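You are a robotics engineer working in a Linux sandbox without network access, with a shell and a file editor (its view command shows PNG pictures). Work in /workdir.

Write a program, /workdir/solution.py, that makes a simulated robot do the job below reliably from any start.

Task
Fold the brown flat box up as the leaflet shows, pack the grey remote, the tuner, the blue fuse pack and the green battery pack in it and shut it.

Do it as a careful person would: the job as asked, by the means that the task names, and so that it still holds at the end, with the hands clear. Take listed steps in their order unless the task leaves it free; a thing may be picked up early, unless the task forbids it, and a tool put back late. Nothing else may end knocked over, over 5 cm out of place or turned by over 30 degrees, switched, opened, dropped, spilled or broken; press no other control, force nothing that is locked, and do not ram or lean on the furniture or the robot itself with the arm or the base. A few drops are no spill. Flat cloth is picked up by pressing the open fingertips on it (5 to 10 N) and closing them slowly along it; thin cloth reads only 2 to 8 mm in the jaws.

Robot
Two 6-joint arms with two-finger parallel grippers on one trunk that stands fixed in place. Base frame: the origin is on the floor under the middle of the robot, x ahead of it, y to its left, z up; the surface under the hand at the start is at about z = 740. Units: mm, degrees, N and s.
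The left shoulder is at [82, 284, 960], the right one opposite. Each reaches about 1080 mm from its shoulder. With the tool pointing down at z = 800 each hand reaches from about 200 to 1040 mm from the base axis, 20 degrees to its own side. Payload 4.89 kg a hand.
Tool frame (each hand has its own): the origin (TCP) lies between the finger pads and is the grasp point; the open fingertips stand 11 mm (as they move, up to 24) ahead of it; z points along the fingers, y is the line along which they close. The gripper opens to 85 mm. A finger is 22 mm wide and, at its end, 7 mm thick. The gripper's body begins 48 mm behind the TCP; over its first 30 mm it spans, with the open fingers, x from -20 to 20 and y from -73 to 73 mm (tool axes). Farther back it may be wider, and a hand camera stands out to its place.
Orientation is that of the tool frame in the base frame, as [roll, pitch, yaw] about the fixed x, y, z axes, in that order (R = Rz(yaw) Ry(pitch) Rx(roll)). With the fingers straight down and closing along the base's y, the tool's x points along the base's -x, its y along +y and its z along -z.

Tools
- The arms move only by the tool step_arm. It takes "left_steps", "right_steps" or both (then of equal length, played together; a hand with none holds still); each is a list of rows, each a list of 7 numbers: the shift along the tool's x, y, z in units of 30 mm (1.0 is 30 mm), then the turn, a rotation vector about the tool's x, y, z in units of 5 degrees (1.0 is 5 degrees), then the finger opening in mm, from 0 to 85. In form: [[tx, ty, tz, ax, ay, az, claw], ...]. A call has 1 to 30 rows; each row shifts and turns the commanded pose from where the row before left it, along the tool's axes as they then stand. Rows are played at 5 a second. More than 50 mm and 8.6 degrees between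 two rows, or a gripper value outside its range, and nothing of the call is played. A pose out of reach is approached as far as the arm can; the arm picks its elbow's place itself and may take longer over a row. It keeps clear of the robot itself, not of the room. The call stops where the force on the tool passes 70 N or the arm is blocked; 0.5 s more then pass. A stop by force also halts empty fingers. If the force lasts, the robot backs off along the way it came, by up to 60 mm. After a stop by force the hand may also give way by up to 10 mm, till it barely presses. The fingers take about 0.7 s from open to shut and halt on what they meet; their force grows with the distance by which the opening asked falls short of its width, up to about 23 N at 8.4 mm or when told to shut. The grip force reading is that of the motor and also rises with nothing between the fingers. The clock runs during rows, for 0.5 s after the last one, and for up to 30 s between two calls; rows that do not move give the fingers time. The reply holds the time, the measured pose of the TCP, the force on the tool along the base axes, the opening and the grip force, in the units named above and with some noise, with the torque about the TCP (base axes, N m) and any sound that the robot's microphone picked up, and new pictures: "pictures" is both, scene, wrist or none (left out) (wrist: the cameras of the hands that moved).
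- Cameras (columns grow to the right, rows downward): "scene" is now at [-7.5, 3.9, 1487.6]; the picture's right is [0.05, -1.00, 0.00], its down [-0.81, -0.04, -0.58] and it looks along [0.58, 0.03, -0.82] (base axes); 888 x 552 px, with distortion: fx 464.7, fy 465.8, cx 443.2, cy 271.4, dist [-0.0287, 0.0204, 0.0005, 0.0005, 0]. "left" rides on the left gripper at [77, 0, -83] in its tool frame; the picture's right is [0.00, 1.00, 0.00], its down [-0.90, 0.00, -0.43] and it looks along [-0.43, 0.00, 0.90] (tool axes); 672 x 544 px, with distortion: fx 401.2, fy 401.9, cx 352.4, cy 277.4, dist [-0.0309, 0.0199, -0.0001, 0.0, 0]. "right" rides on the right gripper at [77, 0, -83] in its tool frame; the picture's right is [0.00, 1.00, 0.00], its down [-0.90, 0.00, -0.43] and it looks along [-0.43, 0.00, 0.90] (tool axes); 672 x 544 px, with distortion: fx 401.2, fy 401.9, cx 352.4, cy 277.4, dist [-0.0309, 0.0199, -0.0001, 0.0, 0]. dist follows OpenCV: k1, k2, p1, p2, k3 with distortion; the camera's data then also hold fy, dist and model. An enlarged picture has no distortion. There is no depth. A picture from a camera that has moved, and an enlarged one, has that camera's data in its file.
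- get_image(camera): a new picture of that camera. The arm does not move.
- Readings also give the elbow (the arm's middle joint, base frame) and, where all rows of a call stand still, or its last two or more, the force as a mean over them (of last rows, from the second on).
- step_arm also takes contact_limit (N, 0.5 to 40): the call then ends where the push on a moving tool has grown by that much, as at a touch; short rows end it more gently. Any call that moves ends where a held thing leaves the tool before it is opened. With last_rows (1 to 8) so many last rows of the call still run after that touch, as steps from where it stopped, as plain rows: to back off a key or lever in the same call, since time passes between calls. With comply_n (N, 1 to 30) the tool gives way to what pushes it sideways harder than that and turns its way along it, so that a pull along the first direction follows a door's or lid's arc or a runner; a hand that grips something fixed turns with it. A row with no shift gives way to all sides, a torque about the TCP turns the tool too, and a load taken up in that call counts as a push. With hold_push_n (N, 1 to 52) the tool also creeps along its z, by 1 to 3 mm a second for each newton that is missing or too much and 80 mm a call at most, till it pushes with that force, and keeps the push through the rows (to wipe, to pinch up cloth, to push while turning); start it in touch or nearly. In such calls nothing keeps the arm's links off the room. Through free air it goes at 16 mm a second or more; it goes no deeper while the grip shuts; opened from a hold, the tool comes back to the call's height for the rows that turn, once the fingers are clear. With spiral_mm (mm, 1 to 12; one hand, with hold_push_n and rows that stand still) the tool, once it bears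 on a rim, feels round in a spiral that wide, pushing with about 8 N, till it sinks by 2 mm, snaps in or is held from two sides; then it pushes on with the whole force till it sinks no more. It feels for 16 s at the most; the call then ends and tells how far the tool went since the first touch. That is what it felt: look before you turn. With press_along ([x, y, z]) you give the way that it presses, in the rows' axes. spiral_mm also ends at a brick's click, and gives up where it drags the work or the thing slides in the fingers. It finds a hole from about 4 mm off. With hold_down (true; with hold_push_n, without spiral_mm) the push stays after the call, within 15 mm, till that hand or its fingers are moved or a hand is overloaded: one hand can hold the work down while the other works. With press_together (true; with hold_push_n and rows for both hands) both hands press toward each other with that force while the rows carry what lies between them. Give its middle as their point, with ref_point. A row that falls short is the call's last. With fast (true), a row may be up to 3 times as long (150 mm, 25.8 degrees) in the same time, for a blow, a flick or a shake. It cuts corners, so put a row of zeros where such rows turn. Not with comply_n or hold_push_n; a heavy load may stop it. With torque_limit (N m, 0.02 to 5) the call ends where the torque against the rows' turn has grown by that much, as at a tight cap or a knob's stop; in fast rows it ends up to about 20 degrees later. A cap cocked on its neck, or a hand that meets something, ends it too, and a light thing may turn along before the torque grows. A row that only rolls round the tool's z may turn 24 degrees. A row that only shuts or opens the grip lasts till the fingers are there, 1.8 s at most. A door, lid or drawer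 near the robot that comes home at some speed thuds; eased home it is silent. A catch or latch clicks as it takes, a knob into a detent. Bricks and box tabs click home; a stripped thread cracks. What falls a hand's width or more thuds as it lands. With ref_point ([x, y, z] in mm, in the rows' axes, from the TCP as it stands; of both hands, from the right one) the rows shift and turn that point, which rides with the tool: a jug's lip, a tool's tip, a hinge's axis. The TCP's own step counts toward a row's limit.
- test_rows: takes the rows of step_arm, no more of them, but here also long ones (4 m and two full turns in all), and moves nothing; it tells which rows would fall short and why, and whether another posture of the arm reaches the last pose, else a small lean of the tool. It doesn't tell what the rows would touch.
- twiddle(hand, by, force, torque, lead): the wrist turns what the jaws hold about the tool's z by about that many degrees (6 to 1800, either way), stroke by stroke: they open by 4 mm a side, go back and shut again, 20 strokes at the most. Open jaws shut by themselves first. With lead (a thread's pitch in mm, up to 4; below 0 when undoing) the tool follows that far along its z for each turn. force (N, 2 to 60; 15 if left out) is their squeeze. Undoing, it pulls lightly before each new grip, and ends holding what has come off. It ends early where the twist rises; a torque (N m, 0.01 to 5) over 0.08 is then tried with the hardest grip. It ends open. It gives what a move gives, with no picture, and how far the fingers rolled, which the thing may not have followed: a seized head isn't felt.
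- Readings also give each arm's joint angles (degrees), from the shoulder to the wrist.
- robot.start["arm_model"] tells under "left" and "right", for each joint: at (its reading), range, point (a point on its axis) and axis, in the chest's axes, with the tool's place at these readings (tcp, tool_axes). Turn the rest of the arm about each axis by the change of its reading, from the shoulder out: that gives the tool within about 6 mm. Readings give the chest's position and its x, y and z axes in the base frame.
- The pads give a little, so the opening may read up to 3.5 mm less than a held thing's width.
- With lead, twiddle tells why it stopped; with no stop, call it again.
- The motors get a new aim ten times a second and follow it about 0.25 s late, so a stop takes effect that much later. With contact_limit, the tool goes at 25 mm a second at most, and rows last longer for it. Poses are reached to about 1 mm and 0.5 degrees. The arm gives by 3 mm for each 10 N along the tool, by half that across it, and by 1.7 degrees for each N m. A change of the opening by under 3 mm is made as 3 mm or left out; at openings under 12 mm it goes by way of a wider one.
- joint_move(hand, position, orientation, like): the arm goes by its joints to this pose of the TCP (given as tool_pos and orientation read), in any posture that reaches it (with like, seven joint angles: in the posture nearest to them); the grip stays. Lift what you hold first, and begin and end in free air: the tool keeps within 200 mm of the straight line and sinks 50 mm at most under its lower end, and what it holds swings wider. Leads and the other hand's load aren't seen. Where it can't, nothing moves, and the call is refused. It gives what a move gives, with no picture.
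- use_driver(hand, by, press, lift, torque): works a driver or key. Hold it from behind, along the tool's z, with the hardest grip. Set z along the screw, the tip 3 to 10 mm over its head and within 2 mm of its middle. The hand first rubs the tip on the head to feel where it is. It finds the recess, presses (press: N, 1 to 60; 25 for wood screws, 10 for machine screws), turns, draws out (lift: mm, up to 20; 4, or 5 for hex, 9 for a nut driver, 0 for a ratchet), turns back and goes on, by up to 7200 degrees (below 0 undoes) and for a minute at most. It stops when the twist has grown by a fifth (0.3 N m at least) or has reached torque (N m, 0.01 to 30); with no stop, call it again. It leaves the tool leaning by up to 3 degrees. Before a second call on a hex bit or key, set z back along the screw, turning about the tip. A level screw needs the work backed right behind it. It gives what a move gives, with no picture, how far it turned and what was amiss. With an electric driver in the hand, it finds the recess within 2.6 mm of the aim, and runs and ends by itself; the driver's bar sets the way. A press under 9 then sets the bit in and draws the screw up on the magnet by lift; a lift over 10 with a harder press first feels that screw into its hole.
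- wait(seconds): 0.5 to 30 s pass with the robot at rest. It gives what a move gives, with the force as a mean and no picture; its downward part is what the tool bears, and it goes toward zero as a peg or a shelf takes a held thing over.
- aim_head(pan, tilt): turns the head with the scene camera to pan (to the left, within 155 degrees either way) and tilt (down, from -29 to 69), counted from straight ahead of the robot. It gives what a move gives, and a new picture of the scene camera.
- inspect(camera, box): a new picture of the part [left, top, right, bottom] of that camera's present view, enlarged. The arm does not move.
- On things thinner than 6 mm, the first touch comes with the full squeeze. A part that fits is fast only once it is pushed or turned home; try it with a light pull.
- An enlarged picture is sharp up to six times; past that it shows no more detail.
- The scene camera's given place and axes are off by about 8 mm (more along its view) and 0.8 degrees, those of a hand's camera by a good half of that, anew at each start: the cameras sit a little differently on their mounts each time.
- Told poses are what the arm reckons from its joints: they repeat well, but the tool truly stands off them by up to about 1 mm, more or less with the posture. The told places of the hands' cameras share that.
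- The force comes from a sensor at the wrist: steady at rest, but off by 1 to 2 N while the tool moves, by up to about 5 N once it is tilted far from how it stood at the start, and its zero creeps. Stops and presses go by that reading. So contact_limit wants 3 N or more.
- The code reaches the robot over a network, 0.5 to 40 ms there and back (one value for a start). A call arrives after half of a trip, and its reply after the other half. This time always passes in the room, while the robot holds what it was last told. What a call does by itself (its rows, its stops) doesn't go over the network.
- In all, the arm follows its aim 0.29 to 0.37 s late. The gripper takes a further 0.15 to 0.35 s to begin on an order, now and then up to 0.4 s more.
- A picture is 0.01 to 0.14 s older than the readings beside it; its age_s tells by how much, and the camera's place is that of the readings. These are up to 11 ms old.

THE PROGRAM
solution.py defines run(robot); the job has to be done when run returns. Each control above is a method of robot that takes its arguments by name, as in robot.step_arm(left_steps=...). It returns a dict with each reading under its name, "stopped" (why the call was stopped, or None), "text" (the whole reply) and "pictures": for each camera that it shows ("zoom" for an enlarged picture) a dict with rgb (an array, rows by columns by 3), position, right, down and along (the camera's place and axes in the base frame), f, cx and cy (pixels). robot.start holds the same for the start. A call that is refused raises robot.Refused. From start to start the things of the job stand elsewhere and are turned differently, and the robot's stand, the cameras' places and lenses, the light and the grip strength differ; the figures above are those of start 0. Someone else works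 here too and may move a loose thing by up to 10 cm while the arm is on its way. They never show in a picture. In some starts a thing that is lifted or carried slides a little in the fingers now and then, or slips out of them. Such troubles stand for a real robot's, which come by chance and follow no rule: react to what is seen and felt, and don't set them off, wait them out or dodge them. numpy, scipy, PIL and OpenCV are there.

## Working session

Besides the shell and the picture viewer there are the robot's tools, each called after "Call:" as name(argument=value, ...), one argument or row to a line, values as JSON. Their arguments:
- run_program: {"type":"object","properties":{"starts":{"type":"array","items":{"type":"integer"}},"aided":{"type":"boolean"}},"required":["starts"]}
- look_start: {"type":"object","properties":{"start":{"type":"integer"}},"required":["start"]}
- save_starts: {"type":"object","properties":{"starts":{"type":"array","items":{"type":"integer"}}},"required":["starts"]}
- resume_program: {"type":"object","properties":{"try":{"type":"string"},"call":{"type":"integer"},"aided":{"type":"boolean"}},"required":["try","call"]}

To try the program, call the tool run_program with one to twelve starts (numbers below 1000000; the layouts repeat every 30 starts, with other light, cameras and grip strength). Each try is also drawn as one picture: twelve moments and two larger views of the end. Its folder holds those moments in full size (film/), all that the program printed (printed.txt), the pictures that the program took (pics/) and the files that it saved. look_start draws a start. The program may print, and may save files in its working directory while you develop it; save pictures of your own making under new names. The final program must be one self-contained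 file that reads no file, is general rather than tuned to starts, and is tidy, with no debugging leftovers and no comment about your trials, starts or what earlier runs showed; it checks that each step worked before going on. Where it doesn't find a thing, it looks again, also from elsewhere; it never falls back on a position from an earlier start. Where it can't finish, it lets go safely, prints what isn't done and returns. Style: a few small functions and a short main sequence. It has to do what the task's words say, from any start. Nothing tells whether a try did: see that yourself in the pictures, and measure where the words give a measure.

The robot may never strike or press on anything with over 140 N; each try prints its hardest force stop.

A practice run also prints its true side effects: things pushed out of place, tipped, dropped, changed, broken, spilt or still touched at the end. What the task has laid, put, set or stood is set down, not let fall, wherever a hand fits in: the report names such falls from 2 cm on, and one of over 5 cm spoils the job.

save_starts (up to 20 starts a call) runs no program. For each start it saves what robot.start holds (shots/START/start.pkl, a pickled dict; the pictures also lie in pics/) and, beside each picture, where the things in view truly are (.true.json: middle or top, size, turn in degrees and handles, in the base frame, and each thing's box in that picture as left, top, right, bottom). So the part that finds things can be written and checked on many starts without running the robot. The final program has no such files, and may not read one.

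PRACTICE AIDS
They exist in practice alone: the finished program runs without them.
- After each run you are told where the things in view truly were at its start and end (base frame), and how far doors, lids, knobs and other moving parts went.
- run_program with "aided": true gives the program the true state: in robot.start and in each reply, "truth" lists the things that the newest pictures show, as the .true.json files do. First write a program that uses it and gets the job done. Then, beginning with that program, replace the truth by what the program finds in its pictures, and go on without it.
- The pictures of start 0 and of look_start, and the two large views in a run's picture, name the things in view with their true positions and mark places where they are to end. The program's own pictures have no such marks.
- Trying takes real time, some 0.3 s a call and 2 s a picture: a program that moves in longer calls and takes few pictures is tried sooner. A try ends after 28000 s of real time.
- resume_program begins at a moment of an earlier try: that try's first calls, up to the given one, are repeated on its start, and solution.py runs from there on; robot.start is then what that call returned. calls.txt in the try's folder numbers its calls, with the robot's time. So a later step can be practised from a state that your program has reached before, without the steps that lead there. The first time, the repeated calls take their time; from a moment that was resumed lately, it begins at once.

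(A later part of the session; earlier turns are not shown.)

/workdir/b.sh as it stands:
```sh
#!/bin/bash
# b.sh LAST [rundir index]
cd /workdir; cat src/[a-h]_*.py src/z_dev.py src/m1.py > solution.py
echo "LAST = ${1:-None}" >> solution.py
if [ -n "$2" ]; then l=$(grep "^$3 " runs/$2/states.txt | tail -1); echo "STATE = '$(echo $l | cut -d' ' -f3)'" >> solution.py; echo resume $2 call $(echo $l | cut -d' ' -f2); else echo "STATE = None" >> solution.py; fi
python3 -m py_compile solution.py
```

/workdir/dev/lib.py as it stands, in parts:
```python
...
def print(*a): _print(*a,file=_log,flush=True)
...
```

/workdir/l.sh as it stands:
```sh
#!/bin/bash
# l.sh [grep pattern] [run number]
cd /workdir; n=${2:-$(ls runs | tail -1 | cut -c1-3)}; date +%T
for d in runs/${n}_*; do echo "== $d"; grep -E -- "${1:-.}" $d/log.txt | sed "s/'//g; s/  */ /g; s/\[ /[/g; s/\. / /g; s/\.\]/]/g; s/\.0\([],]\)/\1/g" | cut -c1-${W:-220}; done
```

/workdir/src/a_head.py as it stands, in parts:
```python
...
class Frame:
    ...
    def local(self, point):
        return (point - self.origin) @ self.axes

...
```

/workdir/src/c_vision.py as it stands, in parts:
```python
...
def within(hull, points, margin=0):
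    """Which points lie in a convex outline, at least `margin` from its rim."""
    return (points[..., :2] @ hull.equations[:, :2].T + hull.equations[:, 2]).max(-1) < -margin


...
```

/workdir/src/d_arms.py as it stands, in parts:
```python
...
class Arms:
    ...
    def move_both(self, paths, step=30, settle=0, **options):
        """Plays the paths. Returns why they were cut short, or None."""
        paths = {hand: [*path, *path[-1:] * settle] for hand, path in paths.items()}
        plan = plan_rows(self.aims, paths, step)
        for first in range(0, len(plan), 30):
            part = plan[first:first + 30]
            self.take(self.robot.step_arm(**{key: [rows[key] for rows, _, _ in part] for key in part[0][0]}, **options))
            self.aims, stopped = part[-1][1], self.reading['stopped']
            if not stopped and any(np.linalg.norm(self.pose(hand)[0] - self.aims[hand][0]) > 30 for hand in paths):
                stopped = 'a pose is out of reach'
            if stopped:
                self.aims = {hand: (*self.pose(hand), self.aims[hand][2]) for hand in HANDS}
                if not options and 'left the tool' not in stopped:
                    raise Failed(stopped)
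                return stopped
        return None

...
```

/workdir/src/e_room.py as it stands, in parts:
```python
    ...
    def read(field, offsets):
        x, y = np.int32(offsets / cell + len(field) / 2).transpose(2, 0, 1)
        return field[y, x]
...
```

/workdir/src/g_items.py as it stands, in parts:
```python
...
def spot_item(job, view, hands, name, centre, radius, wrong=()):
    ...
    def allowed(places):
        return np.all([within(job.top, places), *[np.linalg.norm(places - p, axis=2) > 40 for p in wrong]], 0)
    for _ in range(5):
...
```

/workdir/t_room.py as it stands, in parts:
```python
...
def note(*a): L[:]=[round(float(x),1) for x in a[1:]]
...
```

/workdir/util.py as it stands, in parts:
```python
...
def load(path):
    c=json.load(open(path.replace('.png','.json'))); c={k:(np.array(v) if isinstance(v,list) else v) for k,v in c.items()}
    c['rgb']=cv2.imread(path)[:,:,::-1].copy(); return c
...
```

View /workdir/pics/s.png

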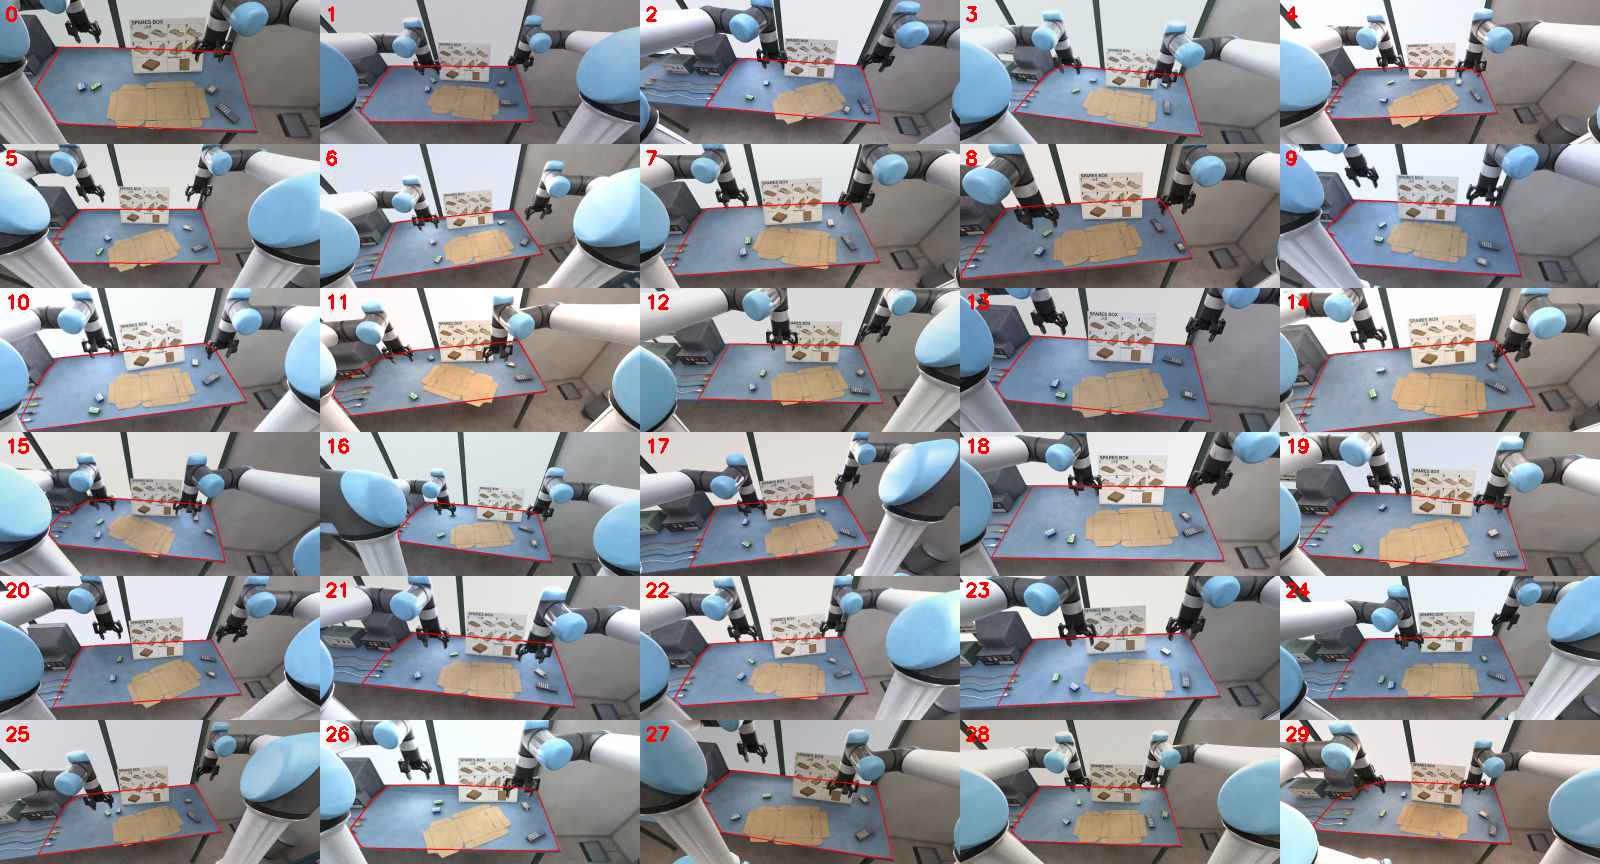

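```bash
cd /workdir && python3 - <<'E'
def sub(f,a,b,n=1):
    s=open('/workdir/src/'+f).read(); assert a in s,(f,a); s=s.replace(a,b) if n==0 else s.replace(a,b,n); open('/workdir/src/'+f,'w').write(s)
sub('g_items.py','''        return np.all([within(job.top, places), *[np.linalg.norm(places - p, axis=2) > 40 for p in wrong]], 0)''','''        borne = within(job.top, places) | (np.abs(job.box.local(places)).max(2) < 80)
        return np.all([borne, *[np.linalg.norm(places - p, axis=2) > 40 for p in wrong]], 0)''')
E
./b.sh
```

```text
(no output)
```

Call:
run_program(
  starts=[15,24,16,6,29,2],
  aided=true,
)

```text
start 15: the program ran to its end; ended at 500 s after 293 calls; force stops 0; side effects: none; picture: runs/042_start15/film.png
truly, at the start (base frame, mm): brown flat box middle [610.0, 147.0, 741.0], turned -20.0 degrees; grey remote middle [866.0, -223.0, 749.0], turned 91.0 degrees; brown flat box inside top [610.0, 149.0, 743.0], turned -20.0 degrees; tuner middle [689.0, -325.0, 748.0], turned 151.0 degrees; blue fuse pack middle [560.0, 527.0, 751.0], turned 9.0 degrees; green battery pack middle [699.0, 569.0, 749.0], turned 154.0 degrees; brown flat box left lid wing middle [575.0, 393.0, 741.0], turned to 0.0 degrees (shut 90.0, open 0.0); brown flat box lid middle [683.0, 350.0, 741.0], turned to 0.0 degrees (shut 90.0, open 0.0); brown flat box left back ear middle [529.0, 293.0, 741.0], turned to 0.0 degrees (shut 90.0, open 0.0); brown flat box inner wall middle [554.0, -8.0, 741.0], turned to -0.0 degrees (shut 90.0, open 0.0); brown flat box lid flap middle [717.0, 445.0, 741.0], turned to 0.0 degrees (shut 90.0, open 0.0); brown flat box wall top middle [563.0, 17.0, 741.0], turned to -0.0 degrees (shut 90.0, open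 0.0); brown flat box back wall middle [647.0, 251.0, 741.0], turned to -0.0 degrees (shut 90.0, open 0.0); brown flat box front wall middle [572.0, 43.0, 741.0], turned to -0.0 degrees (shut 90.0, open 0.0); brown flat box right front ear middle [690.0, -1.0, 741.0], turned to -0.0 degrees (shut 90.0, open 0.0); brown flat box right lid wing middle [793.0, 314.0, 741.0], turned to 0.0 degrees (shut 90.0, open 0.0)
truly, at the end (base frame, mm): brown flat box middle [573.0, 122.0, 741.0], turned -22.0 degrees; grey remote middle [866.0, -223.0, 749.0], turned 91.0 degrees; brown flat box inside top [574.0, 124.0, 743.0], turned -22.0 degrees; blue fuse pack middle [560.0, 527.0, 751.0], turned 9.0 degrees; green battery pack middle [699.0, 569.0, 749.0], turned 154.0 degrees; brown flat box lid middle [653.0, 323.0, 751.0], turned to -0.7 degrees (shut 90.0, open 0.0); brown flat box right lid wing middle [742.0, 289.0, 770.0], turned to 94.3 degrees (shut 90.0, open 0.0); brown flat box back wall middle [614.0, 225.0, 744.0], turned to 4.8 degrees (shut 90.0, open 0.0); brown flat box right back ear middle [672.0, 169.0, 766.0], turned to 95.7 degrees (shut 90.0, open 0.0); brown flat box left back ear middle [533.0, 225.0, 766.0], turned to 96.5 degrees (shut 90.0, open 0.0); brown flat box left lid wing middle [547.0, 369.0, 752.0], turned to 0.2 degrees (shut 90.0, open 0.0); brown flat box lid flap middle [690.0, 416.0, 759.0], turned to 0.1 degrees (shut 90.0, open 0.0); brown flat box right side middle [667.0, 85.0, 766.0], turned to 89.5 degrees (shut 90.0, open 0.0); brown flat box left side middle [478.0, 160.0, 766.0], turned to 89.5 degrees (shut 90.0, open 0.0); brown flat box wall top middle [542.0, 45.0, 789.0], turned to 91.5 degrees (shut 90.0, open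 0.0); brown flat box inner wall middle [543.0, 48.0, 766.0], turned to 87.7 degrees (shut 90.0, open 0.0)
truly, parts that move: brown flat box left lid wing turns from 90 (shut) to 0 (open) degrees: 0 at the start, 0 to 0.2 on the way, 0.2 at the end; brown flat box lid turns from 90 (shut) to 0 (open) degrees: 0 at the start, -0.7 to 0.5 on the way, -0.7 at the end; brown flat box left back ear turns from 90 (shut) to 0 (open) degrees: 0 at the start, -56.1 to 171.8 on the way, 96.5 at the end; brown flat box inner wall turns from 90 (shut) to 0 (open) degrees: -0 at the start, -0 to 126 on the way, 87.7 at the end; brown flat box lid flap turns from 90 (shut) to 0 (open) degrees: 0 at the start, 0 to 0.1 on the way, 0.1 at the end; brown flat box wall top turns from 90 (shut) to 0 (open) degrees: -0 at the start, -0 to 92.9 on the way, 91.5 at the end; brown flat box back wall turns from 90 (shut) to 0 (open) degrees: -0 at the start, -1 to 88.3 on the way, 4.8 at the end; brown flat box front wall turns from 90 (shut) to 0 (open) degrees: -0 at the start, -0 to 91.5 on the way, 89.4 at the end

start 24: the program ran to its end; ended at 746 s after 435 calls; force stops 0; side effects: none; picture: runs/042_start24/film.png
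truly, at the start (base frame, mm): brown flat box middle [484.0, -69.0, 741.0], turned -3.0 degrees; grey remote middle [501.0, -399.0, 749.0], turned 152.0 degrees; brown flat box inside top [484.0, -68.0, 743.0], turned -3.0 degrees; tuner middle [677.0, -343.0, 748.0], turned -80.0 degrees; blue fuse pack middle [439.0, 336.0, 751.0], turned -176.0 degrees; green battery pack middle [484.0, 415.0, 749.0], turned 171.0 degrees; brown flat box lid middle [497.0, 147.0, 741.0], turned to 0.0 degrees (shut 90.0, open 0.0); brown flat box right lid wing middle [612.0, 143.0, 741.0], turned to 0.0 degrees (shut 90.0, open 0.0); brown flat box lid flap middle [503.0, 247.0, 741.0], turned to 0.0 degrees (shut 90.0, open 0.0); brown flat box back wall middle [491.0, 41.0, 741.0], turned to -0.0 degrees (shut 90.0, open 0.0); brown flat box right back ear middle [616.0, 33.0, 741.0], turned to 0.0 degrees (shut 90.0, open 0.0); brown flat box left lid wing middle [382.0, 157.0, 741.0], turned to 0.0 degrees (shut 90.0, open 0.0); brown flat box left back ear middle [365.0, 48.0, 741.0], turned to 0.0 degrees (shut 90.0, open 0.0); brown flat box right front ear middle [603.0, -189.0, 741.0], turned to -0.0 degrees (shut 90.0, open 0.0); brown flat box right side middle [609.0, -77.0, 741.0], turned to 0.0 degrees (shut 90.0, open 0.0); brown flat box inner wall middle [474.0, -234.0, 741.0], turned to -0.0 degrees (shut 90.0, open 0.0)
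truly, at the end (base frame, mm): brown flat box middle [482.0, -79.0, 741.0], turned -4.0 degrees; grey remote middle [532.0, -77.0, 752.0], turned 175.0 degrees; brown flat box inside top [482.0, -77.0, 743.0], turned -4.0 degrees; tuner middle [444.0, -107.0, 751.0], turned -94.0 degrees; blue fuse pack middle [430.0, -36.0, 754.0], turned 85.0 degrees; green battery pack middle [481.0, -37.0, 752.0], turned 85.0 degrees; brown flat box wall top middle [476.0, -162.0, 790.0], turned to 89.8 degrees (shut 90.0, open 0.0); brown flat box front wall middle [476.0, -166.0, 766.0], turned to 89.4 degrees (shut 90.0, open 0.0); brown flat box lid flap middle [476.0, -154.0, 769.0], turned to 86.6 degrees (shut 90.0, open 0.0); brown flat box inner wall middle [476.0, -158.0, 766.0], turned to 89.3 degrees (shut 90.0, open 0.0); brown flat box right lid wing middle [578.0, -82.0, 770.0], turned to 93.1 degrees (shut 90.0, open 0.0); brown flat box right side middle [583.0, -86.0, 766.0], turned to 89.3 degrees (shut 90.0, open 0.0); brown flat box left front ear middle [403.0, -157.0, 766.0], turned to 89.6 degrees (shut 90.0, open 0.0); brown flat box lid middle [483.0, -72.0, 789.0], turned to 93.0 degrees (shut 90.0, open 0.0); brown flat box left lid wing middle [385.0, -68.0, 770.0], turned to 89.5 degrees (shut 90.0, open 0.0)
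truly, parts that move: brown flat box lid turns from 90 (shut) to 0 (open) degrees: 0 at the start, -1.9 to 93 on the way, 93 at the end; brown flat box right lid wing turns from 90 (shut) to 0 (open) degrees: 0 at the start, 0 to 166.6 on the way, 93.1 at the end; brown flat box lid flap turns from 90 (shut) to 0 (open) degrees: 0 at the start, 0 to 104.4 on the way, 86.6 at the end; brown flat box back wall turns from 90 (shut) to 0 (open) degrees: -0 at the start, -1.3 to 90.7 on the way, 87.4 at the end; brown flat box right back ear turns from 90 (shut) to 0 (open) degrees: 0 at the start, -51.4 to 168.8 on the way, 89.4 at the end; brown flat box left lid wing turns from 90 (shut) to 0 (open) degrees: 0 at the start, 0 to 168 on the way, 89.5 at the end; brown flat box left back ear turns from 90 (shut) to 0 (open) degrees: 0 at the start, -58.5 to 172 on the way, 89.4 at the end; brown flat box right front ear turns from 90 (shut) to 0 (open) degrees: -0 at the start, -51.5 to 146.4 on the way, 89.6 at the end

start 16: the program ran to its end; ended at 746 s after 439 calls; force stops 0; side effects: none; picture: runs/042_start16/film.png
truly, at the start (base frame, mm): brown flat box middle [761.0, 15.0, 741.0], turned 16.0 degrees; grey remote middle [855.0, -290.0, 749.0], turned -19.0 degrees; brown flat box inside top [760.0, 17.0, 743.0], turned 16.0 degrees; tuner middle [694.0, -336.0, 748.0], turned 87.0 degrees; blue fuse pack middle [951.0, 406.0, 751.0], turned -73.0 degrees; green battery pack middle [663.0, 418.0, 749.0], turned 129.0 degrees; brown flat box lid flap middle [673.0, 320.0, 741.0], turned to 0.0 degrees (shut 90.0, open 0.0); brown flat box lid middle [701.0, 223.0, 741.0], turned to 0.0 degrees (shut 90.0, open 0.0);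 brown flat box left lid wing middle [589.0, 194.0, 741.0], turned to 0.0 degrees (shut 90.0, open 0.0); brown flat box right lid wing middle [811.0, 258.0, 741.0], turned to 0.0 degrees (shut 90.0, open 0.0); brown flat box left front ear middle [671.0, -127.0, 741.0], turned to -0.0 degrees (shut 90.0, open 0.0); brown flat box back wall middle [730.0, 122.0, 741.0], turned to -0.0 degrees (shut 90.0, open 0.0); brown flat box inner wall middle [806.0, -143.0, 741.0], turned to -0.0 degrees (shut 90.0, open 0.0); brown flat box wall top middle [799.0, -118.0, 741.0], turned to -0.0 degrees (shut 90.0, open 0.0); brown flat box left back ear middle [610.0, 87.0, 741.0], turned to 0.0 degrees (shut 90.0, open 0.0); brown flat box right back ear middle [851.0, 156.0, 741.0], turned to 0.0 degrees (shut 90.0, open 0.0)
truly, at the end (base frame, mm): brown flat box middle [726.0, -13.0, 741.0], turned 15.0 degrees; grey remote middle [772.0, 10.0, 752.0], turned 14.0 degrees; brown flat box inside top [726.0, -11.0, 743.0], turned 15.0 degrees; tuner middle [686.0, -56.0, 751.0], turned 104.0 degrees; blue fuse pack middle [663.0, 13.0, 754.0], turned -76.0 degrees; green battery pack middle [712.0, 27.0, 752.0], turned 104.0 degrees; brown flat box left front ear middle [677.0, -112.0, 766.0], turned to 89.6 degrees (shut 90.0, open 0.0); brown flat box wall top middle [747.0, -94.0, 789.0], turned to 93.0 degrees (shut 90.0, open 0.0); brown flat box front wall middle [748.0, -97.0, 766.0], turned to 89.4 degrees (shut 90.0, open 0.0); brown flat box back wall middle [704.0, 72.0, 766.0], turned to 87.4 degrees (shut 90.0, open 0.0); brown flat box left back ear middle [633.0, 49.0, 766.0], turned to 89.4 degrees (shut 90.0, open 0.0); brown flat box lid flap middle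 [745.0, -86.0, 769.0], turned to 86.6 degrees (shut 90.0, open 0.0); brown flat box inner wall middle [746.0, -90.0, 766.0], turned to 86.1 degrees (shut 90.0, open 0.0); brown flat box left side middle [628.0, -39.0, 766.0], turned to 89.6 degrees (shut 90.0, open 0.0); brown flat box left lid wing middle [631.0, -33.0, 770.0], turned to 89.6 degrees (shut 90.0, open 0.0); brown flat box right back ear middle [778.0, 87.0, 766.0], turned to 89.4 degrees (shut 90.0, open 0.0)
truly, parts that move: brown flat box lid flap turns from 90 (shut) to 0 (open) degrees: 0 at the start, 0 to 102.4 on the way, 86.6 at the end; brown flat box lid turns from 90 (shut) to 0 (open) degrees: 0 at the start, -1.9 to 93 on the way, 93 at the end; brown flat box left lid wing turns from 90 (shut) to 0 (open) degrees: 0 at the start, 0 to 164.8 on the way, 89.6 at the end; brown flat box right lid wing turns from 90 (shut) to 0 (open) degrees: 0 at the start, 0 to 163.3 on the way, 92.4 at the end; brown flat box left front ear turns from 90 (shut) to 0 (open) degrees: -0 at the start, -55.2 to 150.6 on the way, 89.6 at the end; brown flat box back wall turns from 90 (shut) to 0 (open) degrees: -0 at the start, -1.3 to 90.7 on the way, 87.4 at the end; brown flat box inner wall turns from 90 (shut) to 0 (open) degrees: -0 at the start, -0 to 124.5 on the way, 86.1 at the end; brown flat box wall top turns from 90 (shut) to 0 (open) degrees: -0 at the start, -0 to 94.8 on the way, 93 at the end

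start 6: the program ran to its end; ended at 734 s after 447 calls; force stops 0; side effects: none; picture: runs/042_start6/film.png
truly, at the start (base frame, mm): brown flat box middle [668.0, -201.0, 741.0], turned 4.0 degrees; grey remote middle [645.0, -510.0, 749.0], turned 44.0 degrees; brown flat box inside top [668.0, -199.0, 743.0], turned 4.0 degrees; tuner middle [912.0, -394.0, 748.0], turned -157.0 degrees; blue fuse pack middle [762.0, 226.0, 751.0], turned -167.0 degrees; green battery pack middle [580.0, 181.0, 749.0], turned -29.0 degrees; brown flat box lid flap middle [645.0, 115.0, 741.0], turned to 0.0 degrees (shut 90.0, open 0.0); brown flat box lid middle [653.0, 15.0, 741.0], turned to 0.0 degrees (shut 90.0, open 0.0); brown flat box right lid wing middle [768.0, 26.0, 741.0], turned to 0.0 degrees (shut 90.0, open 0.0); brown flat box left lid wing middle [537.0, 10.0, 741.0], turned to 0.0 degrees (shut 90.0, open 0.0); brown flat box left front ear middle [551.0, -322.0, 741.0], turned to -0.0 degrees (shut 90.0, open 0.0); brown flat box inner wall middle [680.0, -366.0, 741.0], turned to -0.0 degrees (shut 90.0, open 0.0); brown flat box wall top middle [678.0, -339.0, 741.0], turned to -0.0 degrees (shut 90.0, open 0.0); brown flat box front wall middle [676.0, -312.0, 741.0], turned to -0.0 degrees (shut 90.0, open 0.0); brown flat box back wall middle [660.0, -91.0, 741.0], turned to -0.0 degrees (shut 90.0, open 0.0); brown flat box left side middle [543.0, -210.0, 741.0], turned to 0.0 degrees (shut 90.0, open 0.0)
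truly, at the end (base frame, mm): brown flat box middle [603.0, -220.0, 741.0], turned 4.0 degrees; grey remote middle [652.0, -206.0, 752.0], turned -176.0 degrees; brown flat box inside top [603.0, -218.0, 743.0], turned 4.0 degrees; tuner middle [564.0, -254.0, 751.0], turned 94.0 degrees; blue fuse pack middle [544.0, -183.0, 754.0], turned 93.0 degrees; green battery pack middle [595.0, -180.0, 752.0], turned -86.0 degrees; brown flat box wall top middle [609.0, -303.0, 789.0], turned to 92.0 degrees (shut 90.0, open 0.0); brown flat box lid flap middle [609.0, -295.0, 769.0], turned to 86.7 degrees (shut 90.0, open 0.0); brown flat box front wall middle [610.0, -307.0, 766.0], turned to 89.4 degrees (shut 90.0, open 0.0); brown flat box inner wall middle [609.0, -299.0, 766.0], turned to 87.1 degrees (shut 90.0, open 0.0); brown flat box left front ear middle [537.0, -308.0, 766.0], turned to 89.6 degrees (shut 90.0, open 0.0); brown flat box lid middle [603.0, -213.0, 789.0], turned to 92.9 degrees (shut 90.0, open 0.0); brown flat box left lid wing middle [506.0, -223.0, 770.0], turned to 89.3 degrees (shut 90.0, open 0.0); brown flat box left side middle [502.0, -227.0, 766.0], turned to 89.5 degrees (shut 90.0, open 0.0); brown flat box right lid wing middle [699.0, -209.0, 770.0], turned to 92.6 degrees (shut 90.0, open 0.0); brown flat box right side middle [705.0, -212.0, 766.0], turned to 89.6 degrees (shut 90.0, open 0.0)
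truly, parts that move: brown flat box lid flap turns from 90 (shut) to 0 (open) degrees: 0 at the start, 0 to 103 on the way, 86.7 at the end; brown flat box lid turns from 90 (shut) to 0 (open) degrees: 0 at the start, -2 to 92.9 on the way, 92.9 at the end; brown flat box right lid wing turns from 90 (shut) to 0 (open) degrees: 0 at the start, 0 to 165.6 on the way, 92.6 at the end; brown flat box left lid wing turns from 90 (shut) to 0 (open) degrees: 0 at the start, -7.1 to 161.7 on the way, 89.3 at the end; brown flat box left front ear turns from 90 (shut) to 0 (open) degrees: -0 at the start, -46 to 144.6 on the way, 89.6 at the end; brown flat box inner wall turns from 90 (shut) to 0 (open) degrees: -0 at the start, -0 to 121.7 on the way, 87.1 at the end; brown flat box wall top turns from 90 (shut) to 0 (open) degrees: -0 at the start, -0 to 93.5 on the way, 92 at the end; brown flat box front wall turns from 90 (shut) to 0 (open) degrees: -0 at the start, -0 to 92.4 on the way, 89.4 at the end

start 29: the program ran to its end; ended at 774 s after 453 calls; force stops 0; side effects: none; picture: runs/042_start29/film.png
truly, at the start (base frame, mm): brown flat box middle [575.0, 186.0, 741.0], turned 173.0 degrees; grey remote middle [506.0, -332.0, 749.0], turned 71.0 degrees; brown flat box inside top [575.0, 184.0, 743.0], turned 173.0 degrees; tuner middle [629.0, -283.0, 748.0], turned 144.0 degrees; blue fuse pack middle [805.0, 391.0, 751.0], turned 175.0 degrees; green battery pack middle [583.0, 511.0, 749.0], turned -5.0 degrees; brown flat box lid flap middle [538.0, -129.0, 741.0], turned to 0.0 degrees (shut 90.0, open 0.0); brown flat box left lid wing middle [664.0, -45.0, 741.0], turned to 0.0 degrees (shut 90.0, open 0.0);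 brown flat box lid middle [550.0, -29.0, 741.0], turned to 0.0 degrees (shut 90.0, open 0.0); brown flat box right lid wing middle [434.0, -19.0, 741.0], turned to 0.0 degrees (shut 90.0, open 0.0); brown flat box left back ear middle [686.0, 62.0, 741.0], turned to 0.0 degrees (shut 90.0, open 0.0); brown flat box back wall middle [562.0, 76.0, 741.0], turned to -0.0 degrees (shut 90.0, open 0.0); brown flat box right front ear middle [463.0, 312.0, 741.0], turned to -0.0 degrees (shut 90.0, open 0.0); brown flat box inner wall middle [594.0, 350.0, 741.0], turned to -0.0 degrees (shut 90.0, open 0.0); brown flat box wall top middle [591.0, 323.0, 741.0], turned to -0.0 degrees (shut 90.0, open 0.0); brown flat box front wall middle [588.0, 296.0, 741.0], turned to -0.0 degrees (shut 90.0, open 0.0)
truly, at the end (base frame, mm): brown flat box middle [567.0, 198.0, 741.0], turned 174.0 degrees; grey remote middle [617.0, 187.0, 752.0], turned 176.0 degrees; brown flat box inside top [567.0, 197.0, 743.0], turned 174.0 degrees; tuner middle [527.0, 233.0, 751.0], turned 85.0 degrees; blue fuse pack middle [509.0, 165.0, 754.0], turned 84.0 degrees; green battery pack middle [560.0, 158.0, 752.0], turned -95.0 degrees; brown flat box wall top middle [575.0, 281.0, 790.0], turned to 90.0 degrees (shut 90.0, open 0.0); brown flat box lid flap middle [574.0, 273.0, 768.0], turned to 86.5 degrees (shut 90.0, open 0.0); brown flat box front wall middle [575.0, 285.0, 766.0], turned to 89.4 degrees (shut 90.0, open 0.0); brown flat box inner wall middle [575.0, 278.0, 766.0], turned to 89.2 degrees (shut 90.0, open 0.0); brown flat box lid middle [566.0, 191.0, 789.0], turned to 93.1 degrees (shut 90.0, open 0.0); brown flat box left lid wing middle [662.0, 185.0, 770.0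], turned to 92.7 degrees (shut 90.0, open 0.0); brown flat box right lid wing middle [470.0, 204.0, 770.0], turned to 89.5 degrees (shut 90.0, open 0.0); brown flat box right side middle [466.0, 208.0, 766.0], turned to 89.3 degrees (shut 90.0, open 0.0); brown flat box left side middle [668.0, 188.0, 766.0], turned to 89.3 degrees (shut 90.0, open 0.0); brown flat box back wall middle [558.0, 111.0, 766.0], turned to 87.4 degrees (shut 90.0, open 0.0)
truly, parts that move: brown flat box lid flap turns from 90 (shut) to 0 (open) degrees: 0 at the start, 0 to 105.6 on the way, 86.5 at the end; brown flat box left lid wing turns from 90 (shut) to 0 (open) degrees: 0 at the start, 0 to 165.8 on the way, 92.7 at the end; brown flat box lid turns from 90 (shut) to 0 (open) degrees: 0 at the start, -1.9 to 93.1 on the way, 93.1 at the end; brown flat box right lid wing turns from 90 (shut) to 0 (open) degrees: 0 at the start, 0 to 168.2 on the way, 89.5 at the end; brown flat box left back ear turns from 90 (shut) to 0 (open) degrees: 0 at the start, -34 to 170.3 on the way, 89.4 at the end; brown flat box back wall turns from 90 (shut) to 0 (open) degrees: -0 at the start, -1.5 to 90.7 on the way, 87.4 at the end; brown flat box right front ear turns from 90 (shut) to 0 (open) degrees: -0 at the start, -58.5 to 146.7 on the way, 89.6 at the end; brown flat box inner wall turns from 90 (shut) to 0 (open) degrees: -0 at the start, -0 to 124.5 on the way, 89.2 at the end

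start 2: the program ran to its end; ended at 753 s after 441 calls; force stops 0; side effects: none; picture: runs/042_start2/film.png
truly, at the start (base frame, mm): brown flat box middle [615.0, -79.0, 741.0], turned 24.0 degrees; grey remote middle [569.0, -407.0, 749.0], turned 104.0 degrees; brown flat box inside top [614.0, -77.0, 743.0], turned 24.0 degrees; tuner middle [522.0, -276.0, 748.0], turned 62.0 degrees; blue fuse pack middle [717.0, 344.0, 751.0], turned -176.0 degrees; green battery pack middle [557.0, 432.0, 749.0], turned 78.0 degrees; brown flat box left front ear middle [547.0, -233.0, 741.0], turned to -0.0 degrees (shut 90.0, open 0.0); brown flat box lid flap middle [484.0, 210.0, 741.0], turned to 0.0 degrees (shut 90.0, open 0.0); brown flat box inner wall middle [683.0, -229.0, 741.0], turned to -0.0 degrees (shut 90.0, open 0.0); brown flat box lid middle [525.0, 118.0, 741.0], turned to -0.0 degrees (shut 90.0, open 0.0); brown flat box wall top middle [672.0, -205.0, 741.0], turned to -0.0 degrees (shut 90.0, open 0.0); brown flat box right lid wing middle [629.0, 169.0, 741.0], turned to 0.0 degrees (shut 90.0, open 0.0); brown flat box front wall middle [661.0, -180.0, 741.0], turned to -0.0 degrees (shut 90.0, open 0.0); brown flat box left lid wing middle [419.0, 73.0, 741.0], turned to 0.0 degrees (shut 90.0, open 0.0); brown flat box back wall middle [569.0, 22.0, 741.0], turned to -0.0 degrees (shut 90.0, open 0.0); brown flat box left side middle [500.0, -131.0, 741.0], turned to 0.0 degrees (shut 90.0, open 0.0)
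truly, at the end (base frame, mm): brown flat box middle [624.0, -86.0, 741.0], turned 23.0 degrees; grey remote middle [667.0, -59.0, 752.0], turned -157.0 degrees; brown flat box inside top [623.0, -84.0, 743.0], turned 23.0 degrees; tuner middle [597.0, -130.0, 751.0], turned 113.0 degrees; blue fuse pack middle [559.0, -70.0, 754.0], turned 111.0 degrees; green battery pack middle [605.0, -51.0, 752.0], turned 113.0 degrees; brown flat box left front ear middle [589.0, -191.0, 766.0], turned to 89.6 degrees (shut 90.0, open 0.0); brown flat box wall top middle [656.0, -163.0, 789.0], turned to 92.9 degrees (shut 90.0, open 0.0); brown flat box front wall middle [657.0, -166.0, 766.0], turned to 89.4 degrees (shut 90.0, open 0.0); brown flat box lid flap middle [653.0, -155.0, 769.0], turned to 86.7 degrees (shut 90.0, open 0.0); brown flat box inner wall middle [654.0, -159.0, 766.0], turned to 86.2 degrees (shut 90.0, open 0.0); brown flat box left lid wing middle [532.0, -120.0, 770.0], turned to 89.1 degrees (shut 90.0, open 0.0); brown flat box left side middle [530.0, -125.0, 766.0], turned to 89.8 degrees (shut 90.0, open 0.0); brown flat box lid middle [621.0, -79.0, 789.0], turned to 93.0 degrees (shut 90.0, open 0.0); brown flat box left back ear middle [522.0, -38.0, 766.0], turned to 89.6 degrees (shut 90.0, open 0.0); brown flat box right lid wing middle [710.0, -45.0, 770.0], turned to 93.4 degrees (shut 90.0, open 0.0)
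truly, parts that move: brown flat box left front ear turns from 90 (shut) to 0 (open) degrees: -0 at the start, -54.7 to 145.8 on the way, 89.6 at the end; brown flat box lid flap turns from 90 (shut) to 0 (open) degrees: 0 at the start, 0 to 106.3 on the way, 86.7 at the end; brown flat box inner wall turns from 90 (shut) to 0 (open) degrees: -0 at the start, -0 to 124.6 on the way, 86.2 at the end; brown flat box lid turns from 90 (shut) to 0 (open) degrees: -0 at the start, -1.9 to 93 on the way, 93 at the end; brown flat box wall top turns from 90 (shut) to 0 (open) degrees: -0 at the start, -0 to 95 on the way, 92.9 at the end; brown flat box right lid wing turns from 90 (shut) to 0 (open) degrees: 0 at the start, 0 to 166.1 on the way, 93.4 at the end; brown flat box front wall turns from 90 (shut) to 0 (open) degrees: -0 at the start, -0 to 91.9 on the way, 89.4 at the end; brown flat box left lid wing turns from 90 (shut) to 0 (open) degrees: 0 at the start, -0.1 to 165.5 on the way, 89.1 at the end
```

```bash
cd /workdir && W=170 ./l.sh 'RETRY|FAILED|Trace|Error|shares' 042; for d in runs/042*; do echo $d $(grep ' card ' $d/log.txt | awk '{printf "%s:%s ",$2,$3}'); done; W=170 ./l.sh . 042 | sed -n '/start15/,/start16/p' | sed -n '/^8 fold_wing/,$p' | head -40
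```

```text
22:51:27
== runs/042_start15
 shares [79.1 60.7 43.1 71.3 74.3] [-36.1 -31.5 -34.8 -31.6 -31.5]
RETRY a pose is out of reach
FAILED a pose is out of reach
== runs/042_start16
 shares [86.7 60 51.9 89.2 69.7] [-38.4 -28.3 -36.2 -28.4 -33.1]
== runs/042_start2
 shares [72.9 28.5 52.6 53.8 56.8] [-41.3 -38.7 -40.9 -40.1 -38.3]
== runs/042_start24
 shares [73.5 46.6 27.4 65.5 48.8] [-38.7 -32.5 -35.6 -31.4 -32.2]
== runs/042_start29
 shares [89.8 42.3 57.8 72.5 82.3] [-15.6 -15.7 -22.6 -15.3 -18.7]
== runs/042_start6
 shares [87.2 61.1 55.4 84.6 74 ] [-26.4 -22.6 -26.6 -22.4 -25 ]
runs/042_start15 2023:0.06 1354:0.12 262:0.0 164:0.0 429:0.0 1:0.0 2589:0.0 1468:0.0 1242:0.0
runs/042_start16 2030:0.06 2846:0.1 256:0.0 175:0.0 462:0.0 329:0.0 2838:0.0 1639:0.0 1250:0.0 765:0.0 212:0.0 4172:0.0
runs/042_start2 2063:0.04 2681:0.11 269:0.0 150:0.0 456:0.0 332:0.0 2837:0.0 1595:0.0 1251:0.0 111:0.0 169:0.0 4265:0.0
runs/042_start24 2004:0.11 603:0.25 277:0.0 164:0.0 427:0.0 282:0.0 2868:0.0 1569:0.0 1197:0.0 1570:0.0 208:0.0 3447:0.0
runs/042_start29 1966:0.03 2939:0.09 273:0.0 155:0.0 455:0.0 325:0.0 2863:0.0 1609:0.0 1212:0.0 1563:0.0 210:0.0 3960:0.0
runs/042_start6 2079:0.05 1:0.0 266:0.0 1:0.0 444:0.0 238:0.0 2849:0.0 1547:0.0 1244:0.0 1:0.0 237:0.0 3813:0.0
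8 fold_wing 1 #249 t=425.9
 seen #251 [572.9 125.4 337.5] err [-0.1 1.4 -0.5] share 0.57 0.59 score 0.85 bawa=2 Lbaea=96 Lsi=90 Rbaea=96 Rsi=90 wato=92
 edge 0.2 [-3.5 -0.1 -1.9] [18.3 -6.2 0.1] 7.32
 lifted [5.7 -1.7 2.9]
 top [0.1 0.6 4.2]
 card 1242 0.0
9 fold_wing -1 #281 t=481.3
 seen #283 [572.2 124.9 336.9] err [-0.8 1.9 -1.1] share 0.64 0.62 score 0.81 bawa=4 Lbaea=96 Lsi=90 Rbaea=96 Rliwi=94 Rsi=90 wato=92
RETRY a pose is out of reach
FAILED a pose is out of reach
 end #293 R [0.3 0.8 -0.4] L [-0.2 0.5 -0.2] gaps 0.0 0.0 bawa=5 Lbaea=96 Lsi=90 Rbaea=96 Rliwi=94 Rsi=90 wato=92 [573, 122, 741] -22.0 0
== runs/042_start16
```

```bash
cd /workdir && sed -n '276,294p' runs/042_start15/calls.txt | cut -c1-330; ls runs/042_start15; python3 -c "
import pickle
s=pickle.load(open('shots/15/start.pkl','rb'))
for h in ('left','right'):
    m=s['arm_model'][h]; print(h, type(m), [ (j['range']) for j in (m['joints'] if 'joints' in m else [])] or m)
"
```

```text
276 473.4 s step_arm
277 475.1 s step_arm
278 476.9 s step_arm
279 481.3 s step_arm
280 481.4 s get_image
281 481.4 s get_image
282 484.7 s step_arm
283 484.8 s inspect
284 486.4 s step_arm
285 488.1 s step_arm
286 489.4 s step_arm
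287 490.5 s step_arm
288 491.7 s step_arm
289 492.8 s step_arm
290 495.4 s step_arm
291 496.6 s step_arm
292 499.6 s step_arm
293 499.6 s inspect
calls.txt
film
film.png
log.txt
pics
printed.txt
solution.py
states.txt
left <class 'dict'> {'at': [-12.53, 5.24, 0.0, 105.72, 110.95, 90.0, -12.56], 'range': [[-170.0, 170.0], [-95.0, 112.0], [0.0, 0.0], [2.0, 164.0], [-66.0, 273.0], [-170.0, 170.0], [-175.0, 175.0]], 'point': [[60.0, 420.0, 0.0], [89.9, 285.3, 0.0], [89.9, 285.3, 0.0], [99.4, 421.6, 423.2], [456.8, 501.0, 283.0], [484.3, 377.0, 283.0], [581.9, 398.7, 183.0]], 'axis': [[0.0, 0.0, -1.0], [-0.2169, 0.9762, 0.0], [0.0, 0.0, 0.0], [-0.2169, 0.9762, 0.0], [0.2169, -0.9762, 0.0], [0.9762, 0.2169, -0.0001], [0.0001, 0.0001, 1.0]], 'slides': [False, False, False, False, False, False, False], 'tcp': [581.9, 398.7, 40.9], 'tool_axes': [[-1.0, 0.0006, 0.0001], [0.0006, 1.0, -0.0001], [-0.0001, -0.0001, -1.0]]}
right <class 'dict'> {'at': [21.31, 14.21, 0.0, 90.96, 105.2, 90.01, 21.27], 'range': [[-170.0, 170.0], [-95.0, 112.0], [0.0, 0.0], [2.0, 164.0], [-66.0, 273.0], [-170.0, 170.0], [-175.0, 175.0]], 'point': [[60.0, -420.0, 0.0], [9.9, -291.4, 0.0], [9.9, -291.4, 0.0], [154.7, -375.6, 412.0], [507.1, -238.1, 309.4], [461.0, -119.8, 309.4], [554.2, -83.4, 209.4]], 'axis': [[0.0, 0.0, 1.0], [-0.3634, 0.9316, 0.0], [0.0, 0.0, 0.0], [-0.3634, 0.9316, 0.0], [0.3634, -0.9316, 0.0], [-0.9316, -0.3634, -0.0004], [0.0004, 0.0001, -1.0]], 'slides': [False, False, False, False, False, False, False], 'tcp': [554.3, -83.4, 67.4], 'tool_axes': [[-1.0, -0.0008, -0.0004], [-0.0008, 1.0, 0.0001], [0.0004, 0.0001, -1.0]]}
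```

View /workdir/runs/042_start15/film.png

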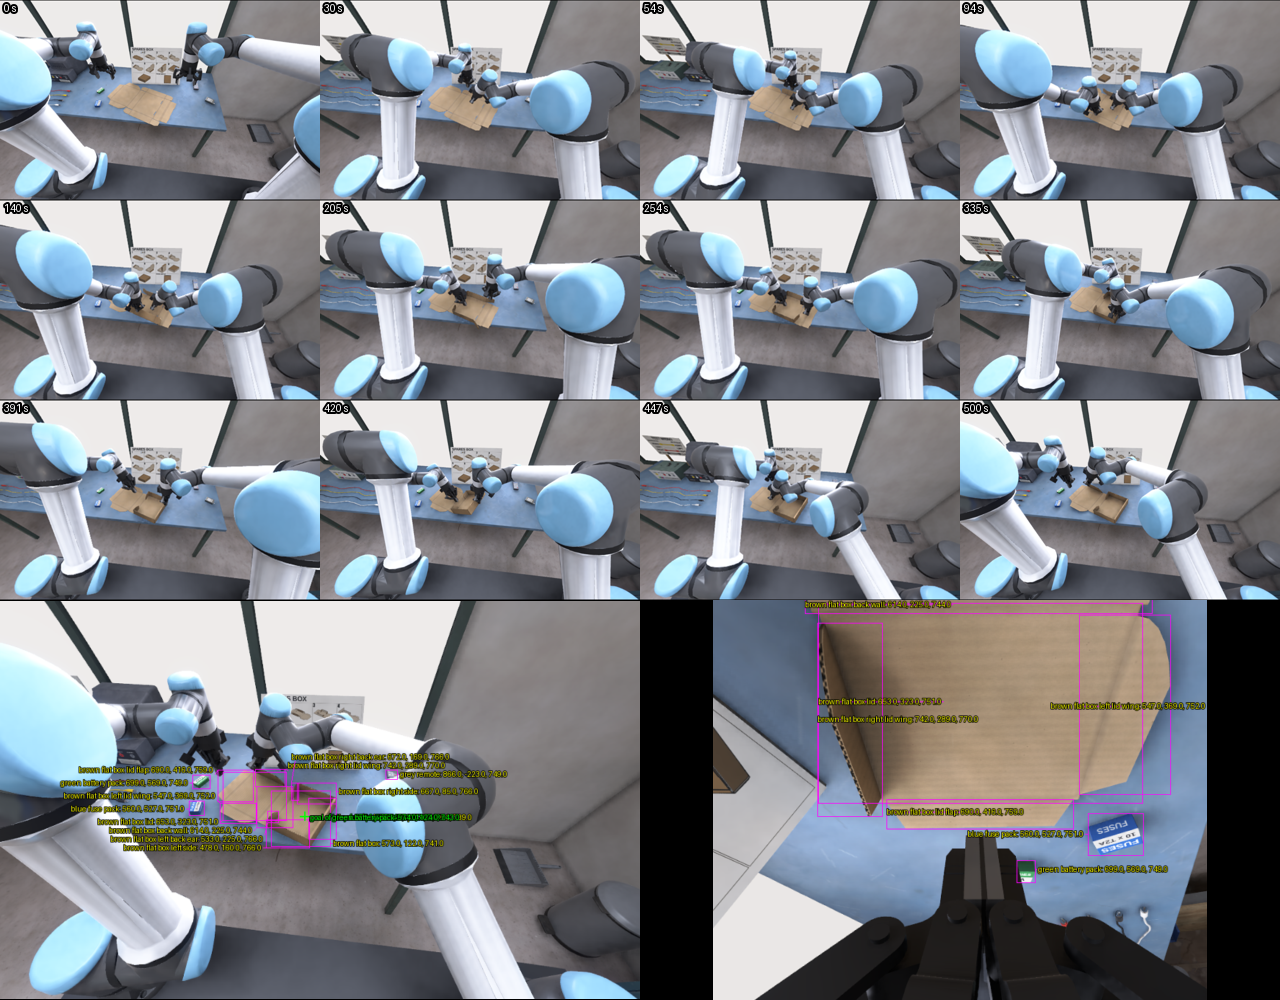

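```bash
cd /workdir && python3 - <<'E'
def sub(f,a,b,n=1):
    s=open('/workdir/src/'+f).read(); assert a in s,(f,a); s=s.replace(a,b) if n==0 else s.replace(a,b,n); open('/workdir/src/'+f,'w').write(s)
sub('d_arms.py',"                stopped = 'a pose is out of reach'\n","                stopped = 'a pose is out of reach'\n                note('REACH', [self.aims[h][0] for h in paths], self.reading['text'])\n")
E
./b.sh 10 042_start15 9
```

```text
resume 042_start15 call 281
```

Call:
resume_program(
  try="042_start15",
  call=281,
  aided=true,
)

```text
start 15: the program ran to its end; ended at 500 s after 12 calls; force stops 0; side effects: none; picture: runs/043_start15/film.png
truly, at the start (base frame, mm): brown flat box middle [610.0, 147.0, 741.0], turned -20.0 degrees; grey remote middle [866.0, -223.0, 749.0], turned 91.0 degrees; brown flat box inside top [610.0, 149.0, 743.0], turned -20.0 degrees; tuner middle [689.0, -325.0, 748.0], turned 151.0 degrees; blue fuse pack middle [560.0, 527.0, 751.0], turned 9.0 degrees; green battery pack middle [699.0, 569.0, 749.0], turned 154.0 degrees; brown flat box left lid wing middle [575.0, 393.0, 741.0], turned to 0.0 degrees (shut 90.0, open 0.0); brown flat box lid middle [683.0, 350.0, 741.0], turned to 0.0 degrees (shut 90.0, open 0.0); brown flat box left back ear middle [529.0, 293.0, 741.0], turned to 0.0 degrees (shut 90.0, open 0.0); brown flat box inner wall middle [554.0, -8.0, 741.0], turned to -0.0 degrees (shut 90.0, open 0.0); brown flat box lid flap middle [717.0, 445.0, 741.0], turned to 0.0 degrees (shut 90.0, open 0.0); brown flat box wall top middle [563.0, 17.0, 741.0], turned to -0.0 degrees (shut 90.0, open 0.0); brown flat box back wall middle [647.0, 251.0, 741.0], turned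 to -0.0 degrees (shut 90.0, open 0.0); brown flat box front wall middle [572.0, 43.0, 741.0], turned to -0.0 degrees (shut 90.0, open 0.0); brown flat box right front ear middle [690.0, -1.0, 741.0], turned to -0.0 degrees (shut 90.0, open 0.0); brown flat box right lid wing middle [793.0, 314.0, 741.0], turned to 0.0 degrees (shut 90.0, open 0.0)
truly, at the end (base frame, mm): brown flat box middle [573.0, 122.0, 741.0], turned -22.0 degrees; grey remote middle [866.0, -223.0, 749.0], turned 91.0 degrees; brown flat box inside top [573.0, 124.0, 743.0], turned -22.0 degrees; blue fuse pack middle [560.0, 527.0, 751.0], turned 9.0 degrees; green battery pack middle [699.0, 569.0, 749.0], turned 154.0 degrees; brown flat box lid middle [653.0, 323.0, 752.0], turned to -0.7 degrees (shut 90.0, open 0.0); brown flat box right lid wing middle [742.0, 289.0, 770.0], turned to 94.3 degrees (shut 90.0, open 0.0); brown flat box back wall middle [614.0, 225.0, 744.0], turned to 4.8 degrees (shut 90.0, open 0.0); brown flat box right back ear middle [672.0, 169.0, 766.0], turned to 95.7 degrees (shut 90.0, open 0.0); brown flat box left back ear middle [533.0, 225.0, 766.0], turned to 96.5 degrees (shut 90.0, open 0.0); brown flat box left lid wing middle [547.0, 369.0, 752.0], turned to 0.2 degrees (shut 90.0, open 0.0); brown flat box lid flap middle [690.0, 416.0, 759.0], turned to 0.1 degrees (shut 90.0, open 0.0); brown flat box right side middle [667.0, 85.0, 766.0], turned to 89.5 degrees (shut 90.0, open 0.0); brown flat box left side middle [478.0, 160.0, 766.0], turned to 89.5 degrees (shut 90.0, open 0.0); brown flat box wall top middle [542.0, 45.0, 789.0], turned to 91.5 degrees (shut 90.0, open 0.0); brown flat box inner wall middle [543.0, 48.0, 766.0], turned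 to 87.7 degrees (shut 90.0, open 0.0)
truly, parts that move: brown flat box left lid wing turns from 90 (shut) to 0 (open) degrees: 0 at the start, 0 to 0.2 on the way, 0.2 at the end; brown flat box lid turns from 90 (shut) to 0 (open) degrees: 0 at the start, -0.7 to 0.5 on the way, -0.7 at the end; brown flat box left back ear turns from 90 (shut) to 0 (open) degrees: 0 at the start, -56.1 to 171.8 on the way, 96.5 at the end; brown flat box inner wall turns from 90 (shut) to 0 (open) degrees: -0 at the start, -0 to 126 on the way, 87.7 at the end; brown flat box lid flap turns from 90 (shut) to 0 (open) degrees: 0 at the start, 0 to 0.1 on the way, 0.1 at the end; brown flat box wall top turns from 90 (shut) to 0 (open) degrees: -0 at the start, -0 to 92.9 on the way, 91.5 at the end; brown flat box back wall turns from 90 (shut) to 0 (open) degrees: -0 at the start, -1 to 88.3 on the way, 4.8 at the end; brown flat box front wall turns from 90 (shut) to 0 (open) degrees: -0 at the start, -0 to 91.5 on the way, 89.4 at the end
```

```bash
cd /workdir && W=400 ./l.sh | head -60
```

```text
23:05:51
== runs/043_start15
9 fold_wing -1 #281 t=481.4
 seen #283 [572.2 124.9 336.9] err [-0.8 1.9 -1.1] share 0.63 0.63 score 0.81 bawa=4 Lbaea=96 Lsi=90 Rbaea=96 Rliwi=94 Rsi=90 wato=92
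 REACH [array([631.9, 280.1, 738.3])] time: 496.5
left_tool_pos: [581.6, 392.5, 769.9]
left_orientation: [180, 0.2, 156.9]
left_force: [0.1, 0.7, -0.2]
left_wrist_torque: [-0.09, 0, 0]
left_finger_gap: 0.0
left_grip_force: 34.0
left_joint angles: [-11.9, 26.7, 0, 120.2, 147, 89.9, -35]
left_elbow: [248.9, 453.1, 1340]
right_tool_pos: [639.4, 279.7, 768.1]
right_orientation: [-178.6, 25.7, -112.5]
right_force: [5.2, -3.1, 48.5]
right_wrist_torque: [-0.16, -0.28, 0.01]
right_finger_gap: 0.0
right_grip_force: 32.0
right_joint angles: [39, 62.1, 0, 60.7, 146.3, 79.3, -25.9]
right_elbow: [348, -177.9, 1159]
right joints allow a turn about the tools z of: [200, -150]
chest position: [-0.6, -0.6, 960]
chest axes: [[1, 0, 0.0009], [0, 1, 0.0005], [-0.0009, -0.0005, 1]]
head pan, tilt: [5.9, 47.9]
RETRY a pose is out of reach
 REACH [array([581.6, 392.5, 940 ]), array([639.4, 279.7, 940 ])] time: 499.6
left_tool_pos: [582.7, 392.5, 940.1]
left_orientation: [-179.9, 0.1, 156.9]
left_force: [0.4, 0.5, -0.2]
left_wrist_torque: [-0.05, 0.04, -0.01]
left_finger_gap: 0.0
left_grip_force: 34.1
left_joint angles: [-11.9, 9.1, 0, 111.2, 120.4, 89.9, -35]
left_elbow: [126.8, 427, 1380]
right_tool_pos: [638.8, 282.3, 909]
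right_orientation: [-180, 24, -113.1]
right_force: [-0.4, 0.5, -0.4]
right_wrist_torque: [-0.06, -0.06, -0.03]
right_finger_gap: 0.0
right_grip_force: 33.3
right_joint angles: [39.1, 53.1, 0, 55.1, 129.5, 79.1, -25.7]
right_elbow: [319, -200, 1215]
left joints allow a turn about the tools z of: [140, -210]
right joints allow a turn about the tools z of: [200, -150]
chest position: [-0.1, 0, 960.2]
chest axes: [[1, 0, 0], [0, 1, 0], [0, 0, 1]]
head pan, tilt: [5.9, 47.9]
FAILED a pose is out of reach
 end #293 R [0.3 0.6 -0.2] L [0.5 -0.5 -0.6] gaps 0.0 0.0 bawa=5 Lbaea=96 Lsi=90 Rbaea=96 Rliwi=94 Rsi=90 wato=92 [573, 122, 741] -22.0 0
```

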